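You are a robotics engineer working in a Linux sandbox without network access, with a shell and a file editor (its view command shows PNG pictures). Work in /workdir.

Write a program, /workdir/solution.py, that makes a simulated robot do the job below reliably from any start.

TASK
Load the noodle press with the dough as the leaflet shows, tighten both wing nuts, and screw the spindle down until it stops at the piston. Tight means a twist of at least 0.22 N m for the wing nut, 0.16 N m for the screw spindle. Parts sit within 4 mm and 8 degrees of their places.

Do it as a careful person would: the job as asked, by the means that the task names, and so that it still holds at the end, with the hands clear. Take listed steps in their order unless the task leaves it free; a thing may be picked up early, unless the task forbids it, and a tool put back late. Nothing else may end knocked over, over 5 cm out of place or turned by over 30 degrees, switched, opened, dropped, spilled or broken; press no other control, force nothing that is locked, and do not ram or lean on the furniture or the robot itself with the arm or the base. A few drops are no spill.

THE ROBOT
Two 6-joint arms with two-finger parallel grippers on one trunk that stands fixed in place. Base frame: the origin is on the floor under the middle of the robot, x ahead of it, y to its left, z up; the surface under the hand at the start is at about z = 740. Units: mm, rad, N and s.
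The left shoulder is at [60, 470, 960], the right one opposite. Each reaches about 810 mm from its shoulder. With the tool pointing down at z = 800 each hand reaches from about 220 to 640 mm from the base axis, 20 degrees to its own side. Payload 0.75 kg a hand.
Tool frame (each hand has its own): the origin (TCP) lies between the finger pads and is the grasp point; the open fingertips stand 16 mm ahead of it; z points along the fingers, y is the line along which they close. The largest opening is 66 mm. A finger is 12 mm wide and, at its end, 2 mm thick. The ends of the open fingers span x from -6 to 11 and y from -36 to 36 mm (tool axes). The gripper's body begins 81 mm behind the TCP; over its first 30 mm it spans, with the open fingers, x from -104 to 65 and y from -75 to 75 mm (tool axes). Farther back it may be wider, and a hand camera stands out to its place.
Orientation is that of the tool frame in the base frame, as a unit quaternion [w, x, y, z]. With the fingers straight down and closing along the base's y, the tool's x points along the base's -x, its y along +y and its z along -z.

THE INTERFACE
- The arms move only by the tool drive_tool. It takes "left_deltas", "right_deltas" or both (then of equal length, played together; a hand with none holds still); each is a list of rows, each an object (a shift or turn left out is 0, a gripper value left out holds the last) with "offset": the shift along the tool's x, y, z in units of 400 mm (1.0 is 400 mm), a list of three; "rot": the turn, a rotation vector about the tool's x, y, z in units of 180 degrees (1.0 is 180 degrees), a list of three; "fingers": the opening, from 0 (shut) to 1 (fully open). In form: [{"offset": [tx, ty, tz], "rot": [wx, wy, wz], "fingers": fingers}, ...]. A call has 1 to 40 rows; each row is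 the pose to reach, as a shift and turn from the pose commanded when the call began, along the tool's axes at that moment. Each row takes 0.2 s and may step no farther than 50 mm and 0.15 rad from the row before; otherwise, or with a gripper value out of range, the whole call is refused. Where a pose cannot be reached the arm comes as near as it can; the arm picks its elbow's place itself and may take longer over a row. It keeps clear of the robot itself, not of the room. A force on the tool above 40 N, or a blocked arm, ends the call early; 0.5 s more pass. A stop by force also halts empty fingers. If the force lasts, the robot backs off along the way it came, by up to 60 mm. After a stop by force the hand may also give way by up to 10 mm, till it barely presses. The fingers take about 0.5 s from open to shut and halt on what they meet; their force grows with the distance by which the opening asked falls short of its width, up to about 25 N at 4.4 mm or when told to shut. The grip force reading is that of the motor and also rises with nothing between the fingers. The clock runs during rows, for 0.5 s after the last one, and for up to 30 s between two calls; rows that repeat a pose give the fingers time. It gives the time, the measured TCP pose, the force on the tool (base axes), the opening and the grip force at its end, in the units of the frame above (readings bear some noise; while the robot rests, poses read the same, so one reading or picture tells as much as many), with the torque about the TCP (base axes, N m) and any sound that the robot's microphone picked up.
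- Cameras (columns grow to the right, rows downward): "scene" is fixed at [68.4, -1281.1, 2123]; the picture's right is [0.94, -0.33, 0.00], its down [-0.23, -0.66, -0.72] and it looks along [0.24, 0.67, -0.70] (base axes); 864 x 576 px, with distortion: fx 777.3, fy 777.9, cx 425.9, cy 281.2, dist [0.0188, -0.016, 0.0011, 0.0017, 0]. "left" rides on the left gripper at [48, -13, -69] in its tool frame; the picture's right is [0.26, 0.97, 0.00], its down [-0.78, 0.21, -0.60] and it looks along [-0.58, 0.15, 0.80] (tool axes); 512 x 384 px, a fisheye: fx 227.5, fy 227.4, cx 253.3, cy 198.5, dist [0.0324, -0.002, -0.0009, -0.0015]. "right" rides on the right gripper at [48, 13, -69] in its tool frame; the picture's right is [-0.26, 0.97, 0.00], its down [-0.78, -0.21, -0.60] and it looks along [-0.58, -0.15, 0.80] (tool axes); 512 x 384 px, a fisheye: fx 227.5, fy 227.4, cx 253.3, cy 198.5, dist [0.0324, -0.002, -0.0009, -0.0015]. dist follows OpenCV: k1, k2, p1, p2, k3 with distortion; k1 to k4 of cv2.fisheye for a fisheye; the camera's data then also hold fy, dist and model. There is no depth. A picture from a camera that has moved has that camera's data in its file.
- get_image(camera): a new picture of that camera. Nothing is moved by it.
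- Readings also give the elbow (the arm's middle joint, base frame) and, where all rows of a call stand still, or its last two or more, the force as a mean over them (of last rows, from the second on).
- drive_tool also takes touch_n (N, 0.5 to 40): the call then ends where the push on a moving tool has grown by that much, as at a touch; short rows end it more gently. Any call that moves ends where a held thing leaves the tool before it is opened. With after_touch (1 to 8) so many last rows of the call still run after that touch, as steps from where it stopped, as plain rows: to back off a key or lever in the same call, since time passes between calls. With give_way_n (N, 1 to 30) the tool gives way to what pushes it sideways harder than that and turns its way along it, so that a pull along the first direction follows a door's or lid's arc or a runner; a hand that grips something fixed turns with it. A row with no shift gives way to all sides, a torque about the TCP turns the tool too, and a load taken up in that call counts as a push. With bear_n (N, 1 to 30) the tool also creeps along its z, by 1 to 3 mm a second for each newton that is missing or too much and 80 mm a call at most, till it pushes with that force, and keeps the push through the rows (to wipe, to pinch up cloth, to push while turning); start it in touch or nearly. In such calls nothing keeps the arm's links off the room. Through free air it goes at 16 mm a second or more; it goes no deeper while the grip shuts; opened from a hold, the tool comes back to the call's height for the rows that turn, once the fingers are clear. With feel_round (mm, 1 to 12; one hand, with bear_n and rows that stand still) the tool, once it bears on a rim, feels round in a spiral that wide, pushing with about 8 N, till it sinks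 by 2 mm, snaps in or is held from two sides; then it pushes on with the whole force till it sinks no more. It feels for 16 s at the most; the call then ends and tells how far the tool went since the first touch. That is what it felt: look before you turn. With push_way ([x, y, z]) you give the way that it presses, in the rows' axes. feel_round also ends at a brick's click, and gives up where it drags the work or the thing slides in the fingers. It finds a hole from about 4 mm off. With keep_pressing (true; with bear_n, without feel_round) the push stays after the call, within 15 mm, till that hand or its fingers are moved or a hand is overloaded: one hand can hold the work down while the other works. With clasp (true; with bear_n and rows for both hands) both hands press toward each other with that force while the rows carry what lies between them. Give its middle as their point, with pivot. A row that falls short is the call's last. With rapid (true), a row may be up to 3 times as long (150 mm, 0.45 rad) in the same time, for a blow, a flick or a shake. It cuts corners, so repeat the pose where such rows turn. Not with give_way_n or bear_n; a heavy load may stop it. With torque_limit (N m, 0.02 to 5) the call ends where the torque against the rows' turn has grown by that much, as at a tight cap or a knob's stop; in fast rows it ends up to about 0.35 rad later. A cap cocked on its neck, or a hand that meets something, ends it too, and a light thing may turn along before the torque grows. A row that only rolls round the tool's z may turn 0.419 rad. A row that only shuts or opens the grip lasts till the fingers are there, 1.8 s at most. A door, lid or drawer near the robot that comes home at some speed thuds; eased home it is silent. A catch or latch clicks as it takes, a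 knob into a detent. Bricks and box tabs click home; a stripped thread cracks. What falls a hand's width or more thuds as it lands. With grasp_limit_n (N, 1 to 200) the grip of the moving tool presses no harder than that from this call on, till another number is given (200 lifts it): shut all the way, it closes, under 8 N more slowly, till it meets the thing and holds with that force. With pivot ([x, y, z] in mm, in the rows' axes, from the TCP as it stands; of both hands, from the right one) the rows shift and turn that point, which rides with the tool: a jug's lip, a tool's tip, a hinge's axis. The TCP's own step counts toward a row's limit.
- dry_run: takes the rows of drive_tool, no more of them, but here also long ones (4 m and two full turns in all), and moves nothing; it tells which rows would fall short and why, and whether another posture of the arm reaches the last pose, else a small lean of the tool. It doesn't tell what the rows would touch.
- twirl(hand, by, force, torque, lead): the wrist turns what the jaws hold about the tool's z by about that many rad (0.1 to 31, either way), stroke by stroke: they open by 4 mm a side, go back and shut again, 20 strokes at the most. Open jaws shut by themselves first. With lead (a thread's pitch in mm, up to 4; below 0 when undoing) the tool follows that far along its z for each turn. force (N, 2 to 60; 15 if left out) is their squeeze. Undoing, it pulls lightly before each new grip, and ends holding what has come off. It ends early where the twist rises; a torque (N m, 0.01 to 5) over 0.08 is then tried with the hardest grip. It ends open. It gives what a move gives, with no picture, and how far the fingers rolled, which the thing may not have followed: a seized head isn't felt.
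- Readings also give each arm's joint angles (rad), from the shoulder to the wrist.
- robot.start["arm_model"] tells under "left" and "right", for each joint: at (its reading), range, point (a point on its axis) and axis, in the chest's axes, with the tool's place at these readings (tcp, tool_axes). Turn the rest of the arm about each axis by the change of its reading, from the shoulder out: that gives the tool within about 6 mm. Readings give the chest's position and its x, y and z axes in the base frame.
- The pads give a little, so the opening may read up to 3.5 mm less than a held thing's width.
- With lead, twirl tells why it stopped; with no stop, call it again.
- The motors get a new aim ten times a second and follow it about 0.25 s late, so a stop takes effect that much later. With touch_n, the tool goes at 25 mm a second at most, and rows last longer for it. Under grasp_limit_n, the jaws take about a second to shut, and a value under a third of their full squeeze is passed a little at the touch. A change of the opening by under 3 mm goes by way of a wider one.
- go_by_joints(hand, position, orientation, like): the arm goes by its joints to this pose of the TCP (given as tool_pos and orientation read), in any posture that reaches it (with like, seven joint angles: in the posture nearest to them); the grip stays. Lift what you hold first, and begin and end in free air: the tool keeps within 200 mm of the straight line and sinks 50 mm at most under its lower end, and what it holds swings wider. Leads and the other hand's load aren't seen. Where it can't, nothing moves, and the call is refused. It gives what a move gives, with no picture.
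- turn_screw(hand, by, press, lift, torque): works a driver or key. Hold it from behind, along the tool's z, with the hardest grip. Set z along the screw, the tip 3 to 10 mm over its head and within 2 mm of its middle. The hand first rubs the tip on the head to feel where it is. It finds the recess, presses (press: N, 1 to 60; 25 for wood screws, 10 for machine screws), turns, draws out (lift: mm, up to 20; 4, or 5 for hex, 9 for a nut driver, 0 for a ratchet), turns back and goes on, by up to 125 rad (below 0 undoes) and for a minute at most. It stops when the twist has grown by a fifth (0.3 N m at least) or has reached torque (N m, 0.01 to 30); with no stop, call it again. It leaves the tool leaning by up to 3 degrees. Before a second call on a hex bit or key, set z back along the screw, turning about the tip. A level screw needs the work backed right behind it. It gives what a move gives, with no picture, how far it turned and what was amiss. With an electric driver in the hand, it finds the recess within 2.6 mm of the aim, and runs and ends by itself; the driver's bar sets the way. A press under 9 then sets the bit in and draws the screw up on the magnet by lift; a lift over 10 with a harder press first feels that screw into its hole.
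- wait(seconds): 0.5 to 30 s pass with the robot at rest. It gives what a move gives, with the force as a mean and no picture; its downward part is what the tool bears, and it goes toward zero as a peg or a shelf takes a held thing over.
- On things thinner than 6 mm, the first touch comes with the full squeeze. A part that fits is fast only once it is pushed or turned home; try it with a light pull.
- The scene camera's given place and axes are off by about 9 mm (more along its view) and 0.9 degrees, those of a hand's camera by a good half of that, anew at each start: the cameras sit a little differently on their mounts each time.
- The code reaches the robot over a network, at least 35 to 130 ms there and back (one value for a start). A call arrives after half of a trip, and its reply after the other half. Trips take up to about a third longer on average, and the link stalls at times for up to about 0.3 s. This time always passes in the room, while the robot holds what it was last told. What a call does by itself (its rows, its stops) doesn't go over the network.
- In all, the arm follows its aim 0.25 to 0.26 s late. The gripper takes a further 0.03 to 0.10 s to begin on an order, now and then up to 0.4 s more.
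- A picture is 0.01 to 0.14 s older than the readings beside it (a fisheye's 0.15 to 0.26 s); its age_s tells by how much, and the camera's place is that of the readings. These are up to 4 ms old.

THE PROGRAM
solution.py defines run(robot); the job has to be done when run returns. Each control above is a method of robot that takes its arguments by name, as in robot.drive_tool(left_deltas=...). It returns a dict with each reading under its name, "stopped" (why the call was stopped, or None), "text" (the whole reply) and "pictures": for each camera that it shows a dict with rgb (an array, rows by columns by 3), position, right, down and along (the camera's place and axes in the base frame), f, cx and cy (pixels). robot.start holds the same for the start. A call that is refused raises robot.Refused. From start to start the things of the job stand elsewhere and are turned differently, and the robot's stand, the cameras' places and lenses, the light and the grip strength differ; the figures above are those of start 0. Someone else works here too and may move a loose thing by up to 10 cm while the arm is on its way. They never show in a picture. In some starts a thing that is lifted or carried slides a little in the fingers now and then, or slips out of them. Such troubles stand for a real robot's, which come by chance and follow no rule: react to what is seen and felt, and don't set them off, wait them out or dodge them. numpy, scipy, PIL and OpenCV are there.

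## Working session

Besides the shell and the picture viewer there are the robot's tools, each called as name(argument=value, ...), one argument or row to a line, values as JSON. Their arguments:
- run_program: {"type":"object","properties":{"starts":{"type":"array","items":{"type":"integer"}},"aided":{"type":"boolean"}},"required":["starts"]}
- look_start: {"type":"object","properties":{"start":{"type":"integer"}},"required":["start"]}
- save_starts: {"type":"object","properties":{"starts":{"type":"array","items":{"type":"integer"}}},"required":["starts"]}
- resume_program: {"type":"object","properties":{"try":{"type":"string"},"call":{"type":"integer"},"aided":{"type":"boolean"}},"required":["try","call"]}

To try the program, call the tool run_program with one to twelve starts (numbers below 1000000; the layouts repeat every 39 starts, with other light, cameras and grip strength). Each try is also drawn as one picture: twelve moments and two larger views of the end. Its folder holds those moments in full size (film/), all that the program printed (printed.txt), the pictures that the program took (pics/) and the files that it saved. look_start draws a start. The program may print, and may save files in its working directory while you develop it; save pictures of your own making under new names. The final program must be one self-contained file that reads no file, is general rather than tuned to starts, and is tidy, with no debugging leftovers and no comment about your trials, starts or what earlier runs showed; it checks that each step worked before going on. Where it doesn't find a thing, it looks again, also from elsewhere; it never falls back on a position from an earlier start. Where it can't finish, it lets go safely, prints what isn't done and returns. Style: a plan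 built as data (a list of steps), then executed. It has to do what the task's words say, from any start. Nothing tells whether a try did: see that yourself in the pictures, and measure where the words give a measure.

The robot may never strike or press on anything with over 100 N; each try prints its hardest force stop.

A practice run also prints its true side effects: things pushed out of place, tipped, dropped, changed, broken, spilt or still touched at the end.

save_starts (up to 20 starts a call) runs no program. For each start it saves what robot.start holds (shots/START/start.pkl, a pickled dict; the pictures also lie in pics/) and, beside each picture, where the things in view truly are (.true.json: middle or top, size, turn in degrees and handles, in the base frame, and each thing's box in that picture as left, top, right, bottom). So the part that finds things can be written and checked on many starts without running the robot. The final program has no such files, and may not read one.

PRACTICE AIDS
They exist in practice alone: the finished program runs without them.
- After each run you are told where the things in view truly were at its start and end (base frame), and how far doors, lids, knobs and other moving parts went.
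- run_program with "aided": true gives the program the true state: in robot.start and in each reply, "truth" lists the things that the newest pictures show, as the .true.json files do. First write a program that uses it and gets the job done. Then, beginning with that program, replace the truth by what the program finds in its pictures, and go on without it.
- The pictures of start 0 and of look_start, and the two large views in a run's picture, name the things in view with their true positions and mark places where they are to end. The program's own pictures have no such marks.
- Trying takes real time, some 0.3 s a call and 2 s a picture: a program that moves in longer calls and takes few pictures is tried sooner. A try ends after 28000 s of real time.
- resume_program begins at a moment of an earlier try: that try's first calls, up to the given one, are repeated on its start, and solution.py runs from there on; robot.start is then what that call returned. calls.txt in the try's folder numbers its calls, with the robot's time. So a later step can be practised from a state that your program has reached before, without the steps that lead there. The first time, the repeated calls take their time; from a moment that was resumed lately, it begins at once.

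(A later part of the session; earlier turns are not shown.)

```bash
cd /workdir && cat job.py
```

```text
from geo import *
from kin import *
from est import *
from parts import *
from arm import *
from find import *
from world import *
from plan import *


# ---------------------------------------------------------------- the job

# Places of the left hand for a look over the table (x, y, z, yaw, lean); the right hand mirrors them.
SURVEY = ((330, 330, 1050, 0, 0), (540, 330, 1045, 0, 0.25), (470, 130, 1045, 1.05, 0.2),
          (430, 170, 1045, -0.17, 0.2), (340, 120, 1050, -0.26, 0), (430, 90, 1050, -1.48, 0.1))
TO_FIND = ('barrel', 'dough', 'disc', 'spindle', 'block', 'bar', 'piston', 'saucer', 'leaflet', 'nut 1', 'nut 2')
HOLD_DOUBT = np.array([1.2, 0.6, 1.2, 0.015, 0.035, 0.015])
OFFSETS = lattice((shift_of(X), 4, 33), (shift_of(Y), 4, 33))[:, :3]

Thread = namedtuple('Thread', 'pitch tips opening lift end twist')
THREADS = {'nut': Thread(1.25, 5.5, 52, 0, 195, 0.37), 'spindle': Thread(1.75, 72, 44, 26, 177, 0.28)}
STROKE_END, WRIST_END = 1.1, 2.9


def other(hand):
    return 'left' if hand == 'right' else 'right'


def rest_pose(hand):
    return pointing((330, 380 * SIDE[hand], 1050), 0)


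def tilt_of(pose):
    return math.acos(min(pose[2, 2], 1.0))


class Job:
    def __init__(self, robot):
        mounts = {}
        for hand in SIDE:
            picture = Picture(robot.start['pictures'][hand])
            told = inverse(picture.told) @ read_pose(robot.start, hand)
            mounts[hand] = find_mount(picture, told, robot.start[hand + '_grip_width'])
        self.estimate = Estimate(mounts)
        self.body, self.world = Body(robot, self.estimate), World(self.estimate)
        self.resting, self.last_seen, self.home, self.way_out = set(), {}, None, None

    # ------------------------------------------------------------ moving

    def room(self):
        return Room(self.world.things())

    def route(self, hand, end):
        world, body = self.world, self.body
        load = carry(world.hold, SKINS[kind_of(world.held)]) if world.hand == hand else None
        body.arms[hand].trim[:] = 0
        self.resting.discard(hand)
        body.follow({hand: plan_route(self.room(), hand, body.aimed(hand), end, body.width(hand), load) + [end]})

    def rest(self, hand):
        if hand not in self.resting:
            self.route(hand, rest_pose(hand))
            self.resting.add(hand)

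    def travel(self, hand, end):
        self.rest(other(hand))
        self.route(hand, end)

    def open(self, hand, opening=OPEN):
        if abs(self.body.width(hand) - opening) > 2:
            self.body.grip([hand], opening)

    def rise(self, hand, height=RISE):
        self.body.line(hand, lifted(self.body.aimed(hand), height), 9.0)

    # ------------------------------------------------------------ looking

    def views_from(self, hand, poses):
        views = []
        for pose in poses:
            self.travel(hand, pose)
            self.open(hand)
            views.append(self.body.look(hand))
        return views

    def overview(self, shift=(0, 0, 0)):
        return [view for hand, side in SIDE.items() for view in self.views_from(hand, [
            pointing(np.array([x, side * y, z]) + shift, side * yaw, lean, bearing(hand, (x, side * y)))
            for x, y, z, yaw, lean in SURVEY])]

    def find_stand(self, views):
        world, count = self.world, len(SURVEY)
        if not any(world.find('stand', [views[k]], views) for k in (count - 1, -1, 3, count + 3)):
            raise Trouble('the stand is not to be seen')
        for view in world.best_views(views, 'stand', world.at('stand'))[:9]:
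            world.sight(view, 'stand')

    def survey(self):
        """Look over the table, learn the arms' errors from the stand, and find all the things."""
        world = self.world
        for hand in SIDE:
            if self.home is None:
                self.body.anchor(hand)
            self.rest(hand)
        views = self.overview((0, 0, 0) if self.home is None else (-30, 0, 20))
        self.home = -1
        self.find_stand(views)
        self.home = world.slots['stand']
        world.edge = table_edge(world.sights(views, 'stand'), world.at('stand')[0, 3] - 70)
        for name in TO_FIND:
            world.find(name, views)
        for name in SEATS:
            self.locate(name)

    def lose(self, name):
        self.last_seen[name] = self.world.at(name)[:3, 3]
        self.world.forget(name)
        raise Trouble('the %s is not where it was' % name)

    def locate(self, name):
        """Look for a thing that is missing: first round where it was last seen, then all over the table."""
        world = self.world
        if name in world.things():
            return
        if name in self.last_seen:
            place = np.r_[self.last_seen.pop(name)[:2], TABLE]
            hand = min(SIDE, key=lambda hand: np.linalg.norm(place - shoulder(hand)))
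            if world.find(name, self.views_from(hand, viewpoints(self.room(), hand, place, 220.0))):
                return
        views = self.overview((-20, 0, 30))
        if name == 'stand':
            self.find_stand(views)
        elif not world.find(name, views):
            raise Trouble('the %s is not to be seen' % name)

    def confirm(self, view, name, shift):
        """Take in where a thing on the table is now; it is lost if it isn't near its last place."""
        world, pose = self.world, self.world.at(name)
        is_round = name in GRIPS and GRIPS[name].ways > 2
        for doubt in (shift, 3 * shift):
            world.expect_at(name, pose, doubt, 1e-3 if is_round else doubt / (100 if name == 'stand' else 40))
            if world.sight(view, name) > SURE:
                return
        self.lose(name)

    def check_hold(self, view):
        if not any(self.world.sight_held(view, HOLD_DOUBT * more) > SURE for more in (1, 3)):
            raise Trouble('the %s is not to be made out in the fingers' % self.world.held)

    def line_up(self, hand):
        view = self.body.look(hand)
        if self.world.hand == hand:
            self.check_hold(view)
        self.confirm(view, 'stand', 1.5)
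        return view

    # ------------------------------------------------------------ taking and placing

    def take(self, name, **options):
        """Take a part up from where it lies."""
        world, body, grip = self.world, self.body, GRIPS[kind_of(name)]
        self.locate(name)
        plan = plan_carry(world.things(), name, **options)
        if plan.hand is None:
            raise Trouble('there is no room to take hold of the ' + name)
        hand, pose = plan.hand, world.at(name) @ upright(0, 0, 0, plan.spin)
        world.riders.pop(name, None)
        world.expect_at(name, pose, 1, 1e-3)

        def target():
            return off_table(world.at(name) @ plan.grasp)

        self.travel(hand, lifted(target(), RISE))
        self.open(hand, grip.opening)
        self.confirm(body.look(hand), name, 3.5)
        body.settle(hand, target(), 2.5, 2.0, RISE - 5)
        self.confirm(body.look(hand), name, 1.5)
        miss = gap(body.tool(hand), target())
        if math.hypot(*miss[:2]) > 2.2 or abs(miss[2]) > 1.8:
            body.settle(hand, target(), 1.8, 1.5)
        hold = inverse(body.tool(hand)) @ world.at(name)
        body.grip([hand], 0, grip.force)
        if not grip.width - 5 < body.width(hand) < grip.width + 3:
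            body.grip([hand], grip.opening)
            self.lose(name)
        hold[1, 3] -= carry(hold, Z * (grip.tips + 5))[1]
        world.forget(name)
        world.hand, world.held, world.hold = hand, name, hold
        self.rise(hand)
        self.check_hold(body.look(hand))

    def let_go(self):
        """Open the fingers and draw them off; gives the hand and where the part was let go."""
        world, hand = self.world, self.world.hand
        pose = self.body.tool(hand) @ world.hold
        self.body.grip([hand], GRIPS[kind_of(world.held)].release)
        world.hand = world.held = None
        return hand, pose

    def set_down(self, keep_off=None):
        """Put the held part on a free place of the table."""
        world, hand, name = self.world, self.world.hand, self.world.held
        place = plan_aside(world.things(), name, hand, world.hold, world.edge, keep_off)
        if place is None:
            raise Trouble('there is no free place for the ' + name)
        self.travel(hand, lifted(place, RISE) @ inverse(world.hold))
        self.check_hold(self.body.look(hand))
        self.body.alight(hand, lifted(place, -1) @ inverse(world.hold), RISE - 5)
        self.let_go()
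        world.expect_at(name, place, 2, 0.05)
        self.rise(hand)
        self.confirm(self.body.look(hand), name, 2.5)

    def insert(self, name):
        """Bring the held part over its seat and lower it in; where it stands on the rim, lift it and try beside."""
        world, body, hand, seat = self.world, self.body, self.world.hand, SEATS[name]
        merit, yaw = plan_put(self.room(), world.things(), name, hand, world.hold)
        if merit < -2:
            raise Trouble('the %s is held so that it cannot be fitted' % name)

        def part(height, aside=0 * Z):
            return nudge(seat_pose(world.things(), name, height, yaw), shift_of(aside))

        def tool(height, aside=0 * Z):
            return part(height, aside) @ inverse(world.hold)

        self.travel(hand, tool(seat.entry + 25))
        self.line_up(hand)
        above, bias, spread = max(seat.entry, seat.release) + 6, np.zeros(3), np.linalg.norm(OFFSETS, axis=1)
        chance = np.exp(-(spread / 0.8) ** 2 / 2) + 0.04 * np.exp(-(spread / 2.5) ** 2 / 2)
        for count in range(18):
            if count % 3 == 0:
                body.alight(hand, tool(above))
                body.learn(hand, 0.5 if count == 0 else 0.2)
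                self.line_up(hand)
            if seat.release > seat.entry:
                body.settle(hand, tool(seat.release), 0.7, 1.3)
                return
            aim = OFFSETS[cv2.GaussianBlur(chance.reshape(33, 33), (0, 0), 2.5).argmax()]
            body.alight(hand, tool(seat.entry - 6.5, aim + bias), 15.0)
            reached = gap(body.tool(hand) @ world.hold, part(seat.entry))[:3]
            if reached[2] < -2.5:
                self.check_hold(body.look(hand))
                pose = body.tool(hand) @ world.hold
                if gap(pose, part(seat.entry))[2] < -2.5 and tilt_of(pose) < 0.1:
                    body.line(hand, tool(seat.release, aim + bias), 5.0)
                    return
            chance *= 1 - 0.85 * (np.linalg.norm(OFFSETS - reached * [1, 1, 0], axis=1) < seat.play)
            bias += 0.4 * (aim - reached) * [1, 1, 0]
            body.line(hand, lifted(body.aimed(hand), 15.0))
        raise Trouble('the %s does not go in' % name)

    def sits(self, name, view, height):
        """Whether a view shows a part on its seat at about that height."""
        world, seat = self.world, SEATS[name]
        spin = 1e-3 if GRIPS[kind_of(name)].ways > 2 else 0.02 if name == 'bar' else 0.08
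        if not any(world.sight_rider(view, name, np.array([0.7, 0.7, 1.2, 0.02, 0.02, spin]) * more) > SURE for more in (1, 3)):
            return False
        pose = world.riders[name]
        want = inverse(world.at('stand')) @ seat_pose(world.things(), name, height, yaw_of(pose))
        miss = gap(pose, want)
        if math.hypot(*miss[:2]) > seat.play + 2 or abs(miss[2]) > 3.5 or tilt_of(pose) > (0.25 if seat.rest > 185 else 0.1):
            return False
        if seat.rest < 185:
            world.riders[name] = nudge(want, shift_of(np.clip(miss[:3], -seat.play, seat.play) * [1, 1, 0]))
        return True

    def check_seat(self, name, hand, height):
        """See that a part sits on its seat: from where the hand is, else from other sides."""
        world, expected = self.world, self.world.riders[name]
        for pose in [None] + viewpoints(self.room(), hand, world.at(name)[:3, 3], 110.0):
            if pose is not None:
                self.travel(hand, pose)
                self.open(hand)
            world.riders[name] = expected
            if self.sits(name, self.line_up(hand), height):
                return
        if world.riders[name] is expected:
            self.lose(name)
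        raise Trouble('the %s does not sit right' % name)

    def load(self, name):
        """Bring a part to its seat on the press."""
        world, seat = self.world, SEATS[name]
        self.locate('stand')
        if world.held != name:
            self.take(name)
        self.insert(name)
        hand, pose = self.let_go()
        back = inverse(world.at('stand'))
        world.riders[name] = back @ seat_pose(world.things(), name, seat.rest, yaw_of(back @ pose))
        self.rise(hand)
        self.check_seat(name, hand, seat.rest)

    # ------------------------------------------------------------ sliding the press

    def slide(self, corners):
        """Take the stand by both posts and slide it along a way, bearing most of its weight."""
        world, body = self.world, self.body
        grasps = plan_holds(world.things(), world.riders, corners)
        if grasps is None:
            raise Trouble('there is no room to take hold of the stand')
        for hand in SIDE:
            self.rest(hand)
            self.open(hand, POST_OPENING)
        for hand in SIDE:
            self.route(hand, world.at('stand') @ grasps[hand] @ frame(-Z * BACK_OFF))
            self.line_up(hand)
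            body.line(hand, world.at('stand') @ grasps[hand], 9.0)
        corners = [world.at('stand'), *corners[1:]]
        body.grip(SIDE, 0)
        try:
            if not all(9 < body.width(hand) < 17 for hand in SIDE):
                raise Trouble('the fingers have missed a post')
            held = {hand: inverse(corners[0]) @ body.tool(hand) for hand in SIDE}

            def pull(poses):
                body.follow({hand: [pose @ grasps[hand] for pose in poses + poses[-1:]] for hand in SIDE})
                left, right = ((body.tool(hand) @ inverse(held[hand])) for hand in SIDE)
                ends = carry(left, Y * STUD_SPACING + Z * 135), carry(right, -Y * STUD_SPACING + Z * 135)
                x, y, _ = ends[0] - ends[1]
                return upright(*np.mean(ends, axis=0)[:2], TABLE, math.atan2(-x, y))

            borne = [lifted(pose, 6) for pose in corners]
            miss = gap(pull(slide_path(corners[:1] + borne[:1], 3.0) + slide_path(borne)), corners[-1])
            end = nudge(corners[-1], -np.clip(miss, -6, 6) * [0.7, 0.7, 0, 0, 0, 0.7])
            world.expect_at('stand', pull([lifted(end, height) for height in (6, 6, 6, 4, 2, 0)]), 3, 0.04)
        finally:
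            body.grip(SIDE, POST_OPENING)
            body.follow({hand: between(body.aimed(hand), body.aimed(hand) @ frame(-Z * BACK_OFF), 5) for hand in SIDE})
        for hand in SIDE:
            self.confirm(body.look(hand), 'stand', 3.0)

    def draw_near(self):
        """Slide the press to where the right hand can stand upright over the screws."""
        world = self.world
        self.locate('stand')
        if in_screwing_reach(world.at('stand'), 4.0):
            return
        corners, blockers = plan_work_spot(world.things(), world.riders, world.edge)
        if corners is None:
            raise Trouble('there is no free place for the press within reach')
        for name in blockers:
            if world.held != name:
                self.take(name, hands=['right'], to_seat=False)
            self.set_down(swept(corners))
        self.slide(corners)
        if not in_screwing_reach(world.at('stand'), 4.0):
            raise Trouble('the press is not yet within reach')

    def push_home(self):
        """Slide the press back to where it stood."""
        world = self.world
        self.locate('stand')
        for _ in range(3):
            home, things = self.estimate.pose(self.home), world.things()
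            miss = gap(things['stand'], home)
            if math.hypot(*miss[:2]) < 3 and abs(miss[5]) < 0.05:
                return
            others = [name for name in world.slots if name != 'stand']
            self.slide(min(ways_between(things['stand'], home), key=lambda corners: len(in_the_way(things, others, corners))))

    # ------------------------------------------------------------ screwing

    def wrist(self):
        return read_joints(self.body.reply, 'right')[5]

    def twist(self):
        return self.body.reply['right_wrist_torque'][2]

    def tighten(self, thread, idle):
        """Turn on in small steps with the hardest grip; gives whether the twist has become enough."""
        body = self.body
        body.grip(['right'], 0)
        while self.wrist() < WRIST_END:
            short = idle + thread.twist - self.twist()
            if short < 0:
                body.roll('right', -0.02)
                return True
            body.roll('right', float(np.clip(short / 2, 0.03, 0.12)))
        return False

    def screw(self, name):
        """Turn a part down its thread in half turns until it is tight."""
        world, body, hand, thread, seat = self.world, self.body, 'right', THREADS[kind_of(name)], SEATS[name]
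        self.locate('stand')
        if name not in world.riders:
            self.load(name)

        def grasp(on_axis=True):
            part = world.at(name)
            hub = carry(part, Z * thread.tips)
            if on_axis:
                hub[:2] = seat_pose(world.things(), name, 0, 0)[:2, 3]
            poses = [upright(*hub, yaw_of(part) + half) @ pinch(0, 0, 0, pad=0.5) for half in (0, math.pi)]
            return min(poses, key=lambda pose: abs(joints_for(hand, pose)[5] - STROKE_END + 0.75 * math.pi))

        def measure():
            doubt = np.array([0.4, 0.4, 1.0, 0.03, 0.03, 0.08])
            view = self.line_up(hand)
            if not any(world.sight_rider(view, name, doubt * more) > SURE for more in (1, 3)):
                self.lose(name)

        self.travel(hand, lifted(grasp(), 32))
        self.open(hand, thread.opening)
        measure()
        body.settle(hand, grasp(False), 1.0, 1.2, 28.0)
        measure()
        idles, tight = [0.1], False
        for stroke in range(26):
            if stroke == 0:
                body.settle(hand, grasp(False), 0.8, 1.2)
            body.grip([hand], 0, 15)
            if not 13 < body.width(hand) < 22:
                body.grip([hand], thread.opening)
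                raise Trouble('the fingers have missed the ' + name)
            if stroke == 0:
                body.line(hand, lifted(grasp(), -1))
            start, before = self.wrist(), world.at(name)
            if body.roll(hand, STROKE_END - start, torque_limit=0.12):
                tight = self.tighten(thread, np.median(idles))
            else:
                idles.append(self.twist())
            turned, back = self.wrist() - start, inverse(world.at('stand'))
            height, yaw = before[2, 3] - TABLE - thread.pitch * turned / (2 * math.pi), yaw_of(back @ before) - turned
            world.riders[name] = back @ seat_pose(world.things(), name, height, yaw)
            body.grip([hand], thread.opening)
            if tight:
                break
            if thread.lift:
                self.rise(hand, thread.lift)
            body.roll(hand, joints_for(hand, grasp())[5] - joints_for(hand, body.aimed(hand))[5])
            if stroke % 4 == 1:
                measure()
            body.line(hand, grasp(), 7.0)
        self.rise(hand)
        if not tight:
            raise Trouble('the %s does not become tight' % name)
        self.check_seat(name, hand, thread.end)

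    # ------------------------------------------------------------ ending and mending

    def clear(self):
        for hand in SIDE:
            self.rest(hand)

    def recover(self, trouble):
        """Take the hands off the work after a step has gone wrong, and note what has been let fall."""
        world, body = self.world, self.body
        if world.held and (isinstance(trouble, Slipped) or body.width(world.hand) < GRIPS[kind_of(world.held)].width - 7):
            self.last_seen[world.held] = (body.tool(world.hand) @ world.hold)[:3, 3]
            world.hand = world.held = None
        for hand in SIDE.keys() - self.resting:
            if world.hand != hand and body.reply[hand + '_finger_force'] > 5:
                body.grip([hand], min(body.width(hand) + 12, OPEN))
            if body.aimed(hand)[2, 3] < 1010:
                self.rise(hand, 25.0)

    def attempt(self, action, *arguments):
        """Do a step, with several tries; gives the last trouble if it can't be done."""
        trouble = None
        for count in range(5):
            try:
                if trouble:
                    self.recover(trouble)
                    if self.world.held and count > 1:
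                        self.set_down()
                action(self, *arguments)
                return None
            except (Trouble, self.body.robot.Refused) as new:
                trouble = new
        return trouble

    def give_up(self):
        if self.world.held:
            self.set_down()
        self.clear()


PLAN = [
    ('find the press and its parts', Job.survey),
    ('lay the disc in the ring', Job.load, 'disc'),
    ('stand the barrel on the disc', Job.load, 'barrel'),
    ('put the dough into the barrel', Job.load, 'dough'),
    ('set the piston on the dough', Job.load, 'piston'),
    ('slide the press within reach for screwing', Job.draw_near),
    ('lay the bridge bar on the posts', Job.load, 'bar'),
    ('set the first wing nut on its stud', Job.load, 'nut 1'),
    ('tighten the first wing nut', Job.screw, 'nut 1'),
    ('set the second wing nut on its stud', Job.load, 'nut 2'),
    ('tighten the second wing nut', Job.screw, 'nut 2'),
    ('set the spindle into the bar', Job.load, 'spindle'),
    ('screw the spindle down to the piston', Job.screw, 'spindle'),
    ('slide the press back to its place', Job.push_home),
    ('take the hands clear', Job.clear),
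]


def run(robot):
    job = Job(robot)
    for number, (words, *step) in enumerate(PLAN):
        trouble = job.attempt(*step)
        if trouble:
            job.attempt(Job.give_up)
            print('Could not %s: %s.' % (words, trouble))
            print('Not done: %s.' % '; '.join(words for words, *_ in PLAN[number:]))
            return
    print('The press is loaded, and the wing nuts and the spindle are tight.')
```

```bash
cd /workdir && cat arm.py debug.py mkd.sh
```

```text
from geo import *
from kin import *
from est import *


# ---------------------------------------------------------------- driving the arms

OPEN = 66.0


class Trouble(Exception):
    """A step has gone wrong in a way that another try may mend."""


class Slipped(Trouble):
    """The held thing has left the fingers."""


def lifted(pose, height):
    return nudge(pose, shift_of(Z * height))


def between(start, end, count):
    step = gap(end, start)
    return [nudge(start, step * (k + 1) / count) for k in range(count)]


def rows_needed(start, end, shift=45.0, spin=0.14):
    step = gap(end, start)
    return math.ceil(max(np.linalg.norm(step[:3]) / shift, np.linalg.norm(step[3:]) / spin, 1e-6))


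class Arm:
    """One arm's last order, and how its soft joints sag and stick."""

    def __init__(self, hand, reply):
        self.hand, self.trim = hand, np.zeros(6)
        self.restart(read_pose(reply, hand))

    def restart(self, command):
        self.command, self.aim, self.way = command, joints_for(self.hand, command), np.zeros(6)

    def order(self, joints):
        """The pose to command so that the joints, coming from the last aim, end at these readings."""
        self.way, self.aim = np.clip(self.way + (joints - self.aim) / 0.003, -1, 1), joints
        sag = np.array([0, 11.4 + 17.8 * joints[1], 12.3, 0, 0, 0])
        friction = np.array([4.3, 9.7 + 8.7 * joints[1], 8.6, 4.5, 2.2, 6.2])
        return chain(self.hand, joints + self.trim + (friction * self.way - sag) / 1000)[0]


class Body:
    """The robot, moved and read in true poses."""

    def __init__(self, robot, estimate):
        self.robot, self.estimate, self.reply = robot, estimate, robot.start
        self.arms = {hand: Arm(hand, robot.start) for hand in SIDE}

    def tool(self, hand):
        return self.estimate.tool(hand, read_joints(self.reply, hand), read_pose(self.reply, hand))

    def aimed(self, hand):
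        return chain(hand, self.arms[hand].aim + self.estimate.offsets(hand))[0]

    def width(self, hand):
        return self.reply[hand + '_grip_width']

    def look(self, hand):
        picture = Picture(self.robot.get_image(camera=hand)['pictures'][hand])
        return View(hand, picture, read_joints(self.reply, hand), read_pose(self.reply, hand), self.width(hand))

    def anchor(self, hand):
        """Give the arm an absolute order for where it stands, since rows only ever tell it changes."""
        arm = self.arms[hand]
        command = arm.order(joints_for(hand, read_pose(self.reply, hand)))
        self.reply = self.robot.go_by_joints(
            hand=hand, position=command[:3, 3].tolist(), like=self.reply[hand + '_joint angles'],
            orientation=np.roll(Rotation.from_matrix(command[:3, :3]).as_quat(), 1).tolist())
        arm.command = command

    def drive(self, commands, opening=None, **options):
        """Send each hand's list of commanded poses as rows; gives whether a limit on the torque ended them."""
        for first in range(0, max(map(len, commands.values())), 40):
            for hand, poses in commands.items():
                steps = [inverse(self.arms[hand].command) @ pose for pose in poses[first:first + 40]]
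                options[hand + '_deltas'] = [
                    {'offset': np.round(step[:3, 3] / 400, 9).tolist(), 'rot': np.round(turn_of(step) / math.pi, 9).tolist(),
                     **({} if opening is None else {'fingers': min(opening / OPEN, 1.0)})} for step in steps]
            self.reply = self.robot.drive_tool(**options)
            stopped = self.reply['stopped']
            for hand, poses in commands.items():
                self.arms[hand].command = poses[first:first + 40][-1]
                if stopped:
                    self.arms[hand].restart(read_pose(self.reply, hand))
            if stopped and 'torque grew' in stopped:
                return True
            if stopped:
                raise (Slipped if 'left the tool' in stopped else Trouble)(stopped)
        return False

    def follow(self, paths, opening=None, **options):
        """Take each hand through its list of true poses, a row for each."""
        commands = {hand: [self.arms[hand].command] for hand in paths}
        for poses in zip(*paths.values()):
            orders = {hand: self.arms[hand].order(joints_for(hand, pose) - self.estimate.offsets(hand))
                      for hand, pose in zip(paths, poses)}
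            count = max(rows_needed(commands[hand][-1], order) for hand, order in orders.items())
            for hand, order in orders.items():
                commands[hand] += between(commands[hand][-1], order, count)
        self.drive({hand: poses[1:] for hand, poses in commands.items()}, opening, **options)

    def line(self, hand, end, pace=15.0, opening=None):
        start = self.aimed(hand)
        self.follow({hand: between(start, end, rows_needed(start, end, pace, 0.1)) + [end]}, opening)

    def alight(self, hand, end, hop=10.0):
        """Come down to a pose from a little above, which takes up the joints' play alike each time; gives the miss."""
        start, top = self.aimed(hand), lifted(end, hop)
        down = between(top, end, max(4, math.ceil(hop / 4)))
        self.follow({hand: between(start, top, rows_needed(start, top, 12.0, 0.1)) + [top] + down + [end]})
        return gap(self.tool(hand), end)

    def learn(self, hand, share=0.5):
        """Allow for a share of what the arm, at rest in free air, falls short of its aim."""
        arm = self.arms[hand]
        arm.trim += share * np.clip(arm.aim - joints_for(hand, read_pose(self.reply, hand)), -0.015, 0.015)

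    def settle(self, hand, end, across, upward, hop=10.0):
        """Alight until the miss is within these bounds, or nearly enough after some tries."""
        for count in range(6):
            miss, slack = self.alight(hand, end, hop if count == 0 else 10.0), 1 + 0.15 * count
            if math.hypot(*miss[:2]) < across * slack and abs(miss[2]) < upward * slack:
                break
            self.learn(hand)
        return miss

    def grip(self, hands, opening, force=200):
        self.drive({hand: [self.arms[hand].command] * 2 for hand in hands}, opening, grasp_limit_n=force)

    def roll(self, hand, angle, pace=0.4, **options):
        """Turn the last joint alone, clockwise as seen along the fingers."""
        arm, count = self.arms[hand], math.ceil(abs(angle) / pace)
        arm.aim = arm.aim - SIDE[hand] * angle * np.eye(6)[5]
        return self.drive({hand: [arm.command @ upright(0, 0, 0, angle * (k + 1) / count) for k in range(count)]}, **options)


# ---------------------------------------------------------------- practice only
import pickle, time, os, traceback, json
np.set_printoptions(precision=1, suppress=True, linewidth=220)
DEG=np.array([1,1,1,57.3,57.3,57.3]); R=math.radians
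NAMES={'noodle disc':'disc','press barrel':'barrel','rice dough roll':'dough','piston':'piston','bridge bar':'bar','wing nut':'nut','screw spindle':'spindle','parts block':'block','press stand':'stand'}
LOG=open('trace.txt','w')
def say(*a):
    print(f'#{SPY.n} t{SPY.t:.0f}',*a,file=LOG,flush=True)
class Spy:
    def __init__(s,robot): s.r=robot; s.start=robot.start; s.Refused=robot.Refused; s.log=[('start',{},robot.start)]; s.n=0; s.t=0; s.truth=robot.start.get('truth'); s.pics=0
    def __getattr__(s,name):
        def call(**kw):
            r=getattr(s.r,name)(**kw); s.n+=1; s.log.append((name,kw,{k:v for k,v in r.items() if k!='text'})); s.t=r.get('time',s.t)
            if name=='get_image': s.truth=r.get('truth'); s.pics+=1
            if r.get('stopped') and 'torque grew' not in r['stopped']: say('STOPPED',r['stopped'])
            for l in r['text'].split('\n'):
                if 'sound' in l or 'heard' in l or 'short' in l: say('TEXT',l[:200])
            return r
        return call
    def save(s): pickle.dump(s.log,open('log.pkl','wb'))
def true_of(name,near):
    c=[t for t in SPY.truth or [] if NAMES.get(t['name'])==kind_of(name)]
    if not c: return ''
    t=min(c,key=lambda t:np.linalg.norm(np.array(t['centre'][:2])-near[:2])); st=[t for t in SPY.truth if t['name']=='press stand']
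    o=f"TRUE {t['centre'][:2]} z{t['foot_top_z'][0]-740} yaw{t['yaw']} tilt{t['tilt']}"
    return o
def wrap_(cls,name,after):
    f=getattr(cls,name) if cls else globals()[name]
    def g(*a,**k):
        r=f(*a,**k); after(r,*a,**k); return r
    setattr(cls,name,g) if cls else globals().__setitem__(name,g)
_sight=World.sight
def sight_(s,v,name,least=SURE):
    a=s.at(name); r=_sight(s,v,name,least)
    if least<1: say(f'  sight {name} p{SPY.pics} {r:.2f}',s.at(name)[:2,3],f'{yaw_of(s.at(name))*57.3:.1f} d',gap(s.at(name),a)[:2],true_of(name,a[:3,3]) if name!='stand' else '')
    return r
World.sight=sight_
wrap_(World,'seen_on',lambda r,s,v,name,c,pose,d: say(f'  {"held" if name==s.held else "rider"} {name} p{SPY.pics} {r[1]:.2f} d',gap(r[0],pose)*DEG,'' if name==s.held else f'{r[0][:3,3]} tilt {tilt_of(r[0])*57.3:.1f} '+true_of(name,s.at(name)[:3,3])))
wrap_(World,'find',lambda r,s,name,*a: say(' find',name,r))
wrap_(Body,'alight',lambda r,s,h,e,hop=10: say(f'  alight hop{hop:.0f}',r*DEG,'F',s.reply[h+'_force']))
wrap_(Body,'grip',lambda r,s,hs,o,f=200: o==0 and say('  grip',[(s.width(h),s.reply[h+'_finger_force']) for h in hs],'F',[s.reply[h+'_force'] for h in hs]))
wrap_(Body,'roll',lambda r,s,h,a,**k: a>0 and say(f'  roll {a:.2f} stop {r} T',s.reply[h+'_wrist_torque'],'F',s.reply[h+'_force'],'miss',gap(s.tool(h),s.aimed(h))[:3],'w',s.width(h)))
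wrap_(None,'plan_work_spot',lambda r,*a: say(' spot',r[0] and [(c[:2,3],round(yaw_of(c)*57.3)) for c in r[0]],r[1]))
wrap_(Job,'recover',lambda r,s,t: (say('RECOVER',t),print(f'  #{SPY.n} trouble:',t)))
_pc=plan_carry
def plan_carry(things,name,least=-6.0,**k):
    p=_pc(things,name,least,**k)
    if least<0 and p.hand and np.allclose(things['stand'],JOB.world.at('stand')): z=p.grasp[:3,2]; say(f' plan {name} {p.hand} merit {p.merit:.1f} lean {math.degrees(math.atan2(z[0],-z[2])):.0f} side {z[1]*57.3:.0f} yaw {p.yaw*57.3:.0f}')
    return p
class Pk(pickle.Pickler):
    def persistent_id(s,o):
        if o is SPY: return 'SPY'
        return o.__name__ if isinstance(o,type) and globals().get(o.__name__) is o and o.__module__==Pk.__module__ else None
class Un(pickle.Unpickler):
    def persistent_load(s,n): return globals()[n]
def run(robot):
    global SPY,JOB
    SPY=Spy(robot); first=0; cfg=json.load(open('/workdir/cfg.json')); c0=time.process_time()
    if robot.start['time']>0:
        job,first,SPY.n,SPY.pics=Un(open(f"/workdir/runs/{cfg['resume']}.pkl",'rb')).load(); job.body.reply=robot.start; SPY.t=robot.start['time']
    else: job=Job(SPY)
    JOB=job; marks=[]
    try:
        for k,(words,*step) in list(enumerate(PLAN))[first:cfg.get('last',99)+1]:
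            say('STEP',k,words); Pk(open(f'ck{k}.pkl','wb')).dump((job,k,SPY.n,SPY.pics)); marks.append(f'{k}@{SPY.n}')
            trouble=job.attempt(*step)
            if trouble: print('FAILED',words,trouble); say('FAILED',trouble); job.attempt(Job.give_up); break
        else: Pk(open(f'ck{k+1}.pkl','wb')).dump((job,k+1,SPY.n,SPY.pics))
    except Exception: print(traceback.format_exc()[-900:])
    print(' '.join(marks),f'end@{SPY.n} t{SPY.t:.0f} cpu{time.process_time()-c0:.0f} pics{SPY.pics}'); SPY.save()
#!/bin/bash
cd /workdir; ./mk.sh geo.py kin.py est.py parts.py arm.py find.py world.py plan.py job.py "$@" && python3 -c "import ast,sys;ast.parse(open('solution.py').read())"
```

```bash
cd /workdir && cat plan.py parts.py
```

```text
from geo import *
from kin import *
from parts import *
from arm import *


# ---------------------------------------------------------------- room to move

PLATE = box(IRON, (-500, -640, 0), (197, 640, 862))
TENT = Hull(DOUGH, [(x, y, z) for y in (-212, 212) for x, z in ((-98, 0), (75, 268), (100, 0))])
AMPLE, RISE = 12.0, 35.0


@functools.lru_cache(None)
def hand_shape(hand, width):
    """The gripper with its camera and the wrist behind it: the faces of each convex piece, and points on their edges."""
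    y = -13 * SIDE[hand]
    solids = [solid for solid in fingers_shape(width) if isinstance(solid, Hull)][::2]
    solids += [box(FINGER, (-27, k * (width / 2 + 7), -80), (28, k * (width / 2 + 27), -41)) for k in (-1, 1)]
    solids += [box(FINGER, low, high) for low, high in (
        ((-25, -75, -105), (25, 75, -76)), ((25, y - 15, -98), (66, y + 15, -72)),
        ((-38, -38, -235), (38, 38, -85)), ((-113, -25, -145), (-35, 25, -97)))]
    firsts = np.cumsum([0] + [len(solid.faces) for solid in solids[:-1]])
    return np.vstack([solid.faces for solid in solids]), firsts, skin(solids, 40.0)


def comfort(hand, pose, far=597.0):
    """How easily an arm holds a pose: zero at best, and very low where it can't."""
    q, span = np.abs(joints_for(hand, pose)), stretch(hand, pose)
    if not (215 < span < far and q[3] < 2.8 and 0.25 < q[4] < 2.1 and q[5] < 2.9):
        return -999.0
    return -0.7 * q[3] - 0.2 * q[5] - max(0.0, span - 560) / 15


class Room:
    """All that a hand has to keep clear of."""

    def __init__(self, things, *skip):
        self.points = np.vstack([-1e3 * Z] + [carry(pose, SKINS[kind_of(name)]) for name, pose in things.items()
                                              if name not in skip + ('leaflet',)])
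        self.tree = cKDTree(self.points)
        self.walls = [PLATE.faces] + ([TENT.faces @ inverse(things['leaflet'])] if 'leaflet' in things else [])

    def off_walls(self, points):
        return min((points @ faces[:, :3].T + faces[:, 3]).max(axis=1).min() for faces in self.walls)

    def round(self, points, far=30.0):
        """How near some points come to anything but the table."""
        return min(self.tree.query(points, distance_upper_bound=far)[0].min(), self.off_walls(points), far)

    def round_hand(self, hand, pose, width):
        """How near the gripper and the forearm come to anything; the fingertips may come close to the table."""
        faces, firsts, edges = hand_shape(hand, round(width))
        points = carry(inverse(pose), self.points)
        points = points[(points[:, 2] < 40) & (np.abs(points[:, 1]) < 100) & (np.abs(points[:, 0] + 25) < 115)]
        depths = np.maximum.reduceat(points @ faces[:, :3].T + faces[:, 3], firsts, axis=1)
        elbow, wrist = chain(hand, joints_for(hand, pose))[1][2:4]
        outer = carry(pose, edges)
        return min(depths.min(initial=25.0), self.off_walls(outer), self.round(np.linspace(wrist, elbow, 8), 70.0) - 42,
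                   (outer[:, 2] - TABLE + 10 * (edges[:, 2] > 0)).min())

    def merit(self, hand, poses, width):
        """How good some poses are to pass through, by the least room and the least comfort among them."""
        ease = min(comfort(hand, pose, 601) for pose in poses)
        return ease if ease < -99 else ease / 2 + min([AMPLE] + [self.round_hand(hand, pose, width) for pose in poses])


def eased(poses, shift=38.0, spin=0.125):
    """Where along a list of poses, from 0 to 1, the rows lie that start and end gently."""
    steps = np.array([gap(b, a) for a, b in zip(poses, poses[1:])])
    cost = np.maximum(np.linalg.norm(steps[:, :3], axis=1) / shift, np.linalg.norm(steps[:, 3:], axis=1) / spin)
    run = np.r_[0, np.cumsum(cost + 1e-6)]
    count = np.arange(1, math.ceil(run[-1]) + 4)
    speed = np.minimum(np.minimum(count, count[::-1]), 3)
    return np.interp(np.cumsum(speed) / speed.sum() * run[-1], run, np.linspace(0, 1, len(poses)))


ARCHES = sorted(itertools.product((0, 50, 110, 190, 300), (0, 110, 240), (0, 130)), key=sum)


def arch(hand, start, end, height, back, inward):
    """Rows along a curve in the joints' space that bulges up, back along the tool, and in toward the shoulder."""
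    top = max(start[2, 3], end[2, 3]) + height
    handles = [nudge(pose, shift_of(min(top - pose[2, 3], 2.5 * height) * Z - back * pose[:3, 2]
                                    - inward * unit((pose[:3, 3] - shoulder(hand)) * [1, 1, 0]))) for pose in (start, end)]
    knots = np.array([joints_for(hand, pose) for pose in (start, *handles, end)])

    def along(times):
        return [chain(hand, np.array([(1 - t) ** 3, 3 * t * (1 - t) ** 2, 3 * t * t * (1 - t), t ** 3]) @ knots)[0] for t in times]

    return along(eased(along(np.linspace(0, 1, 25))))


def plan_route(room, hand, start, end, width, load=None):
    """Rows along a low arch that leaves room for the hand and for the points of its load, slower where it is tight."""
    def room_at(pose):
        q, points = np.abs(joints_for(hand, pose)), None if load is None else carry(pose, load)
        free = np.inf if load is None else min(room.round(points), points[:, 2].min() - TABLE)
        return min(free, room.round_hand(hand, pose, width)) - 99 * (q[4] < 0.12 or max(q[3], q[5]) > 3.0)

    ends, best = [(pose, min(room_at(pose), 8.0)) for pose in (start, end)], (-np.inf, None, None, None)
    for bulge in ARCHES:
        if -sum(bulge) / 70 < best[0]:
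            break
        poses = arch(hand, start, end, *bulge)
        frees = [room_at(pose) for pose in poses]
        needs = [min(22.0, *(free - 1 + 0.12 * np.linalg.norm(gap(pose, other)[:3]) for other, free in ends)) for pose in poses]
        spare = min(np.subtract(frees, needs))
        best = max(best, (min(spare, 0) - sum(bulge) / 70, spare, poses, frees), key=lambda entry: entry[0])
    _, spare, poses, frees = best
    if spare < -12:
        raise Trouble('no clear way for the %s hand' % hand)
    return [row for a, b, free in zip([start] + poses, poses, frees) for row in between(a, b, rows_needed(a, b, max(2 * free - 10, 10), 1))]


def viewpoints(room, hand, place, distance=160.0):
    """Poses from which a hand's camera sees a place, each from another side."""
    toward, poses = bearing(hand, place), []
    for swing, aside in ((0, 0), (1.3, -0.7), (-1.3, 0.7)):
        for lean, back in itertools.product(np.arange(0.2, 1.0, 0.1), (distance, distance + 60, distance + 120)):
            pose = pointing(place, toward + swing, lean, toward + aside) @ frame(-Z * back)
            if comfort(hand, pose) > -99 and room.round_hand(hand, pose, OPEN) > 22:
                poses.append(pose)
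                break
    return poses


# ---------------------------------------------------------------- how each part is held, and where it goes

Grip = namedtuple('Grip', 'tips ahead width opening release force ways')
GRIPS = {
    'disc': Grip(-3, 11.5, 53, 66, 63, 200, 24),
    'barrel': Grip(50, 8, 53.6, 66, 62, 200, 24),
    'dough': Grip(29, 8, 44, 62, 53, 15, 24),
    'piston': Grip(27, 8, 17.8, 42, 28, 200, 24),
    'bar': Grip(2, 11, 25, 46, 38, 200, 2),
    'nut': Grip(3, 10, 17.7, 40, 34, 200, 2),
    'spindle': Grip(68, 6, 18, 44, 34, 200, 2),
}

Seat = namedtuple('Seat', 'on y entry release rest play yaws')
ANY_YAW = np.radians(np.arange(-180, 180, 10))
SEATS = {
    'disc': Seat('stand', 0, RING_TOP, RING_TOP + 4.5, LEDGE, 1.2, ANY_YAW),
    'barrel': Seat('stand', 0, RING_TOP, 85.5, 87, 0.9, ANY_YAW),
    'dough': Seat('barrel', 0, 157, 132, 87, 2.5, ANY_YAW),
    'piston': Seat('barrel', 0, 157, 134, 132, 0.9, ANY_YAW),
    'bar': Seat('stand', 0, STUD_TOP, SHOULDER - 0.5, SHOULDER, 0.9, np.radians([-90, 90])),
    'nut 1': Seat('stand', STUD_SPACING, STUD_TOP, 201, 202, 0.8, np.radians([-120, -90, -60])),
    'nut 2': Seat('stand', -STUD_SPACING, STUD_TOP, 201, 202, 0.8, np.radians([60, 90, 120])),
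    'spindle': Seat('bar', 0, 201, 187, 188, 1.0, ANY_YAW),
}
Carry = namedtuple('Carry', 'merit hand spin grasp yaw')


def pinch(tips, ahead, lean, side=0.0, pad=4.0):
    """The tool's pose on a thing's axis: fingertips at that height, closing along y, leant about y and then about x."""
    axes = turn(X * side) @ pointing((0, 0, 0), 0, lean)[:3, :3]
    lowest = min((axes @ [x, 0, 15.3])[2] for x in (-1, 9))
    return frame(Z * (tips - lowest + 14 * abs(side)) - axes @ [pad, 0, ahead] * [1, 1, 0], axes)


def off_table(pose):
    """The tool's pose, raised as far as its fingertips need to clear the table."""
    return lifted(pose, max(0.0, TABLE + 1 - carry(pose, [(-1, 0, 15.3), (9, 0, 15.3)])[:, 2].min()))


def seat_pose(things, name, height, yaw):
    """A part's pose at that height over its seat."""
    stand, seat = things['stand'], SEATS[name]
    x, y, _ = carry(inverse(stand), things[seat.on][:3, 3])
    return stand @ upright(x, y + seat.y, height, yaw)


def plan_put(room, things, name, hand, hold):
    """The best turn of a held part on its seat, after its merit."""
    seat = SEATS[name]
    heights = seat.release + 6, seat.release + RISE, seat.entry + 25
    return max((room.merit(hand, [seat_pose(things, name, height, yaw) @ inverse(hold) for height in heights],
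                           GRIPS[kind_of(name)].release), yaw) for yaw in seat.yaws)


def plan_carry(things, name, least=-6.0, hands=tuple(SIDE), to_seat=True):
    """The hand and the grasp that leave the most room where a part is taken and where it goes, with the least lean."""
    grip, room, best = GRIPS[kind_of(name)], Room(things, name), Carry(least, None, None, None, None)
    leans = [(abs(lean) / 12 + 1.5 * (lean > 10) + abs(side) / 2.5, math.radians(lean), math.radians(side))
             for lean in range(-63, 64, 7) for side in ((0, -6, 6, -12, 12) if grip.ways == 2 else (0,))]
    for (cost, lean, side), hand in itertools.product(sorted(leans), hands):
        if AMPLE - cost < best.merit + 0.5:
            break
        grasp = pinch(grip.tips, grip.ahead, lean, side)
        takes = {spin: off_table(things[name] @ upright(0, 0, 0, spin) @ grasp)
                 for spin in np.arange(grip.ways) * 2 * math.pi / grip.ways}
        merits = {spin: room.merit(hand, [pose, lifted(pose, RISE)], grip.opening) for spin, pose in takes.items()}
        if max(merits.values()) - cost > best.merit:
            merit, yaw = plan_put(room, things, name, hand, inverse(grasp)) if to_seat else (AMPLE, 0.0)
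            roll = joints_for(hand, seat_pose(things, name, SEATS[name].entry, yaw) @ grasp)[5]
            spin = max(takes, key=lambda spin: merits[spin] - 0.5 * abs(joints_for(hand, takes[spin])[5] - roll))
            best = max(best, Carry(min(merit, merits[spin]) - cost, hand, spin, grasp, yaw), key=lambda plan: plan.merit)
    return best


# ---------------------------------------------------------------- sliding the press

POST_OPENING, BACK_OFF = 38.0, 45.0


def slide_path(corners, pace=12.0):
    """The stand's poses from corner to corner, a row for each."""
    return [pose for a, b in zip(corners, corners[1:]) for pose in between(a, b, rows_needed(a, b, pace, 0.05))]


def with_stand_at(things, riders, pose):
    moved = pose @ inverse(things['stand'])
    return {name: moved @ place if name == 'stand' or name in riders else place for name, place in things.items()}


def plan_post_grasp(things, riders, hand, corners):
    """The best grasp on a hand's post for the whole way, in the stand's frame, after its merit."""
    side, best = SIDE[hand], (-99.0, None)
    path = corners[:1] + slide_path(corners, 60.0)
    rooms = [Room(with_stand_at(things, riders, pose)) for pose in path]
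    for height, lean, heading in itertools.product((135, 120), (-40, -55, -70, 40, 55, 70), range(35, 111, 15)):
        yaw = math.radians(-side * heading + 180 * (lean < 0))
        grasp = upright(0, side * STUD_SPACING, 0, yaw) @ pinch(height, 6, math.radians(lean))
        merit = np.inf
        for k, (room, pose) in enumerate(zip(rooms, path)):
            backs = (0, BACK_OFF) if k in (0, len(path) - 1) else (0,)
            merit = min(merit, room.merit(hand, [pose @ grasp @ frame(-Z * back) for back in backs], POST_OPENING))
            if merit <= best[0]:
                break
        best = max(best, (merit, grasp), key=lambda entry: entry[0])
    return best


def ways_between(start, goal):
    """The stand's ways to a goal, as lists of corners: straight, or round one corner."""
    return ([start, goal], [start, upright(goal[0, 3], start[1, 3], TABLE, yaw_of(start)), goal],
            [start, upright(start[0, 3], goal[1, 3], TABLE, yaw_of(goal)), goal])


def swept(corners):
    """Points of the stand's lower part all along a way."""
    legs = SKINS['stand'][SKINS['stand'][:, 2] < 100][::3]
    return np.vstack([carry(pose, legs) for pose in slide_path(corners)[1:] + corners[-1:]])


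def in_the_way(things, names, corners):
    """Those of the named things that the stand would come too near on its way."""
    points, first = swept(corners), carry(corners[0], SKINS['stand'])
    rooms = {name: Room({name: things[name]}) for name in names}
    return [name for name, room in rooms.items() if room.round(points) < min(14.0, room.round(first) - 1)]


def plan_holds(things, riders, corners):
    """Each hand's grasp for sliding the stand along a way, or None."""
    grasps = {hand: plan_post_grasp(things, riders, hand, corners) for hand in SIDE}
    return {hand: grasp for hand, (_, grasp) in grasps.items()} if all(merit > 2 for merit, _ in grasps.values()) else None


def in_screwing_reach(stand, slack=0.0):
    """Whether the right hand, pointing straight down, reaches both studs and well over the spindle."""
    spots = carry(stand, [(0, STUD_SPACING, 245), (0, -STUD_SPACING, 245), (0, 0, 305)])
    return all(380 < stretch('right', pointing(spot, 0)) < 592 + slack for spot in spots)


def work_spots(start, edge):
    """Places for the stand where the right hand can screw, with all feet on the table; the nearest first."""
    steps = lattice((shift_of(X), 260, 27), (shift_of(Y), 300, 31), (spin_of(Z), 0.25, 3))
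    spots = (nudge(start, step) for step in sorted(steps, key=lambda step: np.linalg.norm(step[:2]) + 60 * abs(step[5])))
    return (spot for spot in spots if in_screwing_reach(spot) and carry(spot, SKINS['stand'])[:, 0].min() > edge + 18)


SMALL_PARTS = ('bar', 'nut 1', 'nut 2')


def plan_work_spot(things, riders, edge):
    """The way to a place where the rest can be fitted, and the small parts that have to be set aside for it."""
    others, best = [name for name in things if name != 'stand' and name not in riders], (np.inf, None, None)
    for count, spot in enumerate(itertools.islice(work_spots(things['stand'], edge), 40)):
        if count > best[0]:
            break
        layout = with_stand_at(things, riders, spot)
        ways = [(in_the_way(things, others, corners), corners) for corners in ways_between(things['stand'], spot)]
        ways = [(blockers, corners) for blockers, corners in ways if set(blockers) <= set(SMALL_PARTS)]
        if not ways:
            continue
        blockers, corners = min(ways, key=lambda way: len(way[0]))
        if count + 20 * len(blockers) >= best[0]:
            continue
        for name in SMALL_PARTS:
            if name not in blockers and plan_carry(layout, name, 4.0).hand is None:
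                blockers.append(name)
            layout[name] = seat_pose(layout, name, SEATS[name].rest, math.pi / 2)
        cost = count + 20 * len(blockers) + 4 * max(0.0, 6 - plan_carry(layout, 'spindle').merit)
        if cost < best[0] and plan_holds({name: things[name] for name in things if name not in blockers}, riders, corners):
            best = (cost, corners, blockers)
    return best[1:]


def plan_aside(things, name, hand, hold, edge, keep_off=None):
    """A free place on the table to set a held thing down, as near as can be to the hand's easiest reach."""
    room, home = Room(things, name), np.array([370.0, 400.0 * SIDE[hand], TABLE])
    taken = cKDTree(np.vstack([room.points] + ([] if keep_off is None else [keep_off])) * [1, 1, 0])
    steps = lattice((shift_of(X), 210, 15), (shift_of(Y), 210, 15), (spin_of(Z), 2.62, 6))
    for step in sorted(steps, key=lambda step: np.linalg.norm(step[:2])):
        place = nudge(frame(home), step)
        points, tool = carry(place, SKINS[kind_of(name)]), place @ inverse(hold)
        if (points[:, 0].min() > max(edge + 40, 270) and np.abs(points[:, 1]).max() < 540 and room.off_walls(points) > 50
                and taken.query(points * [1, 1, 0])[0].min() > 45 and room.merit(hand, [tool, lifted(tool, RISE)], OPEN) > 7):
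            return place
    return None
from geo import *
from kin import *


# ---------------------------------------------------------------- shapes, each with its origin under its middle

STUD_SPACING, LEDGE, RING_TOP, SHOULDER, STUD_TOP = 58.0, 83.0, 97.1, 181.0, 208.0


def stand_shape():
    solids = [Tube(IRON, (0, 0, LEDGE), (0, 0, RING_TOP), 39.56, 27.77, rims=(1,), count=(60, 3)),
              Tube(IRON, (0, 0, 77.7), (0, 0, LEDGE), 39.56, 21.5, count=(60, 2))]
    for k in (-1, 1):
        y = k * STUD_SPACING
        solids += [Tube(POST, (0, y, 94.6), (0, y, SHOULDER), 6.95, rims=(1,), count=(16, 16)),
                   Tube(STEEL, (0, y, SHOULDER), (0, y, STUD_TOP), 3.6, rims=(1,), count=(12, 8)),
                   box(IRON, (-10.5, k * 36, 82.2), (10.5, k * 67.3, 94.6), (4, 6, 2))]
    for k in range(3):
        out = turn(Z * k * 2 * math.pi / 3) @ X
        knee = out * 59.9 + Z * 74.7
        solids += [Ball(IRON, out * 96.7 + Z * 6.8, 14.5), Ball(IRON, knee, 7.1, 0),
                   Tube(IRON, out * 36 + Z * 84.3, knee, 7.1, rims=(), count=(8, 5)),
                   Tube(IRON, knee, out * 96.7 + Z * 13.9, 7.1, rims=(), count=(8, 18))]
    return solids


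def bar_shape():
    solids = [Tube(BRASS, (0, 0, 0), (0, 0, 20), 12.35, 7.1, rims=(1,), count=(32, 2))]
    for k in (-1, 1):
        solids += [Tube(BRASS, (k * STUD_SPACING, 0, 0), (k * STUD_SPACING, 0, 14), 12.86, 4.84, count=(32, 2)),
                   box(BRASS, (k * 7.2, -12.86, 0), (k * 52, 12.86, 14), (14, 0, 0))]
    return solids


def nut_shape():
    solids = [Tube(SHINE, (0, 0, 11.7), (0, 0, 11.9), 7.8, 4.0, rims=(1,), count=(24, 0)),
              Tube(STEEL, (0, 0, 0), (0, 0, 11.7), 7.8, 4.0, rims=(), count=(8, 0))]
    for k in (-1, 1):
        outline = ((7.5, 4), (7.5, 13), (13, 23.4), (17, 23.4), (19, 17))
        solids += [Hull(STEEL, [(k * x, y, z) for y in (-1.8, 1.8) for x, z in outline]),
                   box(SHINE, (k * 13.2, -1.9, 23.5), (k * 17, 1.9, 23.8), (2, 2, 0))]
    return solids


def spindle_shape():
    return [Tube(STEEL, (0, 0, 0), (0, 0, 68), 6.0, rims=(0,), count=(16, 16)),
            Tube(STEEL, (0, 0, 68), (0, 0, 89.6), 9.2, rims=(1,), count=(30, 5)),
            *(Tube(WOOD, (k * 9, 0, 81), (k * 50, 0, 81), 6.4, rims=(1,), count=(16, 20)) for k in (-1, 1))]


def fingers_shape(width):
    solids = []
    for k in (-1, 1):
        corners = [(-0.9, -0.14, 15.3), (9.05, -0.14, 15.3), (-0.9, 1.36, 15.3), (9.05, 1.36, 15.3),
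                   (-23.1, 6, -45), (21.55, 6, -45), (-23.1, 22, -45), (21.55, 27.4, -45)]
        inner = width / 2
        solids += [Hull(FINGER, [(x, k * (inner + y), z) for x, y, z in corners], [(0, 1, 8), (0, 4, 30), (3, 7, 30), (1, 3, 1)]),
                   Tube(FINGER, (17.6, k * (inner + 7.1), -50.3), (17.6, k * (inner + 25.4), -50.3), 10.25, count=(40, 10)),
                   box(FINGER, (-22, k * (inner + 8), -85), (22, k * (inner + 24), -52))]
    return solids


SHAPES = {
    'stand': stand_shape(),
    'disc': [Tube(BRASS, (0, 0, 0), (0, 0, 4), 26.5, count=(60, 2))],
    'barrel': [Tube(BRASS, (0, 0, 0), (0, 0, 69.8), 26.8, 24.95, count=(60, 16))],
    'dough': [Tube(DOUGH, (0, 0, 0), (0, 0, 41), 22.1, count=(50, 12))],
    'piston': [Tube(BRASS, (0, 0, 0), (0, 0, 7), 24.1, count=(60, 2)),
               Tube(BRASS, (0, 0, 7), (0, 0, 42.9), 8.9, rims=(1,), count=(24, 10))],
    'bar': bar_shape(),
    'nut': nut_shape(),
    'spindle': spindle_shape(),
    'block': [box(WOOD, (-60.3, -35.3, 0), (60.3, 35.3, 22), (20, 12, 3))],
    'saucer': [Tube(SHINE, (0, 0, 0), (0, 0, 10), 51.5, rims=(1,), count=(60, 0))],
    'leaflet': [Hull(DOUGH, [(x, y, z) for y in (-210, 210) for x, z in ((-96.5, 0), (75, 265), (-94, 0))],
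                     [(0, 3, 60), (0, 1, 30), (3, 4, 30)])],
}
MARKS = {**SHAPES, 'leaflet': [box(SHINE, (-96.5, -210, 0), (-60, 210, 4)),
                               *(box(DOUGH, (-96.5, k * 180, 0), (-70, k * 210, 4)) for k in (-1, 1))]}


def kind_of(name):
    return name.split()[0]


def skin(solids, pitch=5.0):
    """Points all over the surface of some solids."""
    points = []
    for solid in solids:
        if isinstance(solid, Tube):
            u, v = across(solid.axis)
            angles = np.linspace(0, 2 * math.pi, max(8, int(2 * math.pi * solid.radius / pitch)), endpoint=False)[:, None]
            ring = solid.radius * (np.cos(angles) * u + np.sin(angles) * v)
            points += [ring + centre for centre in np.linspace(solid.a, solid.b, int(solid.length / pitch) + 2)]
        elif isinstance(solid, Ball):
            points.append(solid.centre + solid.radius * unit(lattice(*[(shift_of(way), 1, 4) for way in (X, Y, Z)])[:, :3]))
        else:
            points += [np.linspace(a, b, int(np.linalg.norm(a - b) / pitch) + 2)
                       for a, b in itertools.combinations(solid.corners, 2)]
    points = np.vstack(points)
    return points[np.unique(np.round(points / (0.4 * pitch)), axis=0, return_index=True)[1]]


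SKINS = {kind: skin(solids) for kind, solids in SHAPES.items()}
STANDING = frame(Z * TABLE)
RESTS = {
    'stand': [(upright(0, 0, TABLE, k * 2 * math.pi / 3 - 1), 2 * math.pi / 3) for k in range(3)],
    'leaflet': [(upright(0, 0, TABLE, -0.6), 1.2)],
    'block': [(STANDING, math.pi)],
    'saucer': [(STANDING, 0)],
    'disc': [(frame(Z * (TABLE + 40)), 0)],
    'barrel': [(STANDING, 0)],
    'dough': [(STANDING, 0)],
    'piston': [(STANDING, 0)],
    'bar': [(STANDING, math.pi)],
    'nut': [(STANDING, math.pi)],
    'spindle': [(STANDING, math.pi)],
}
```

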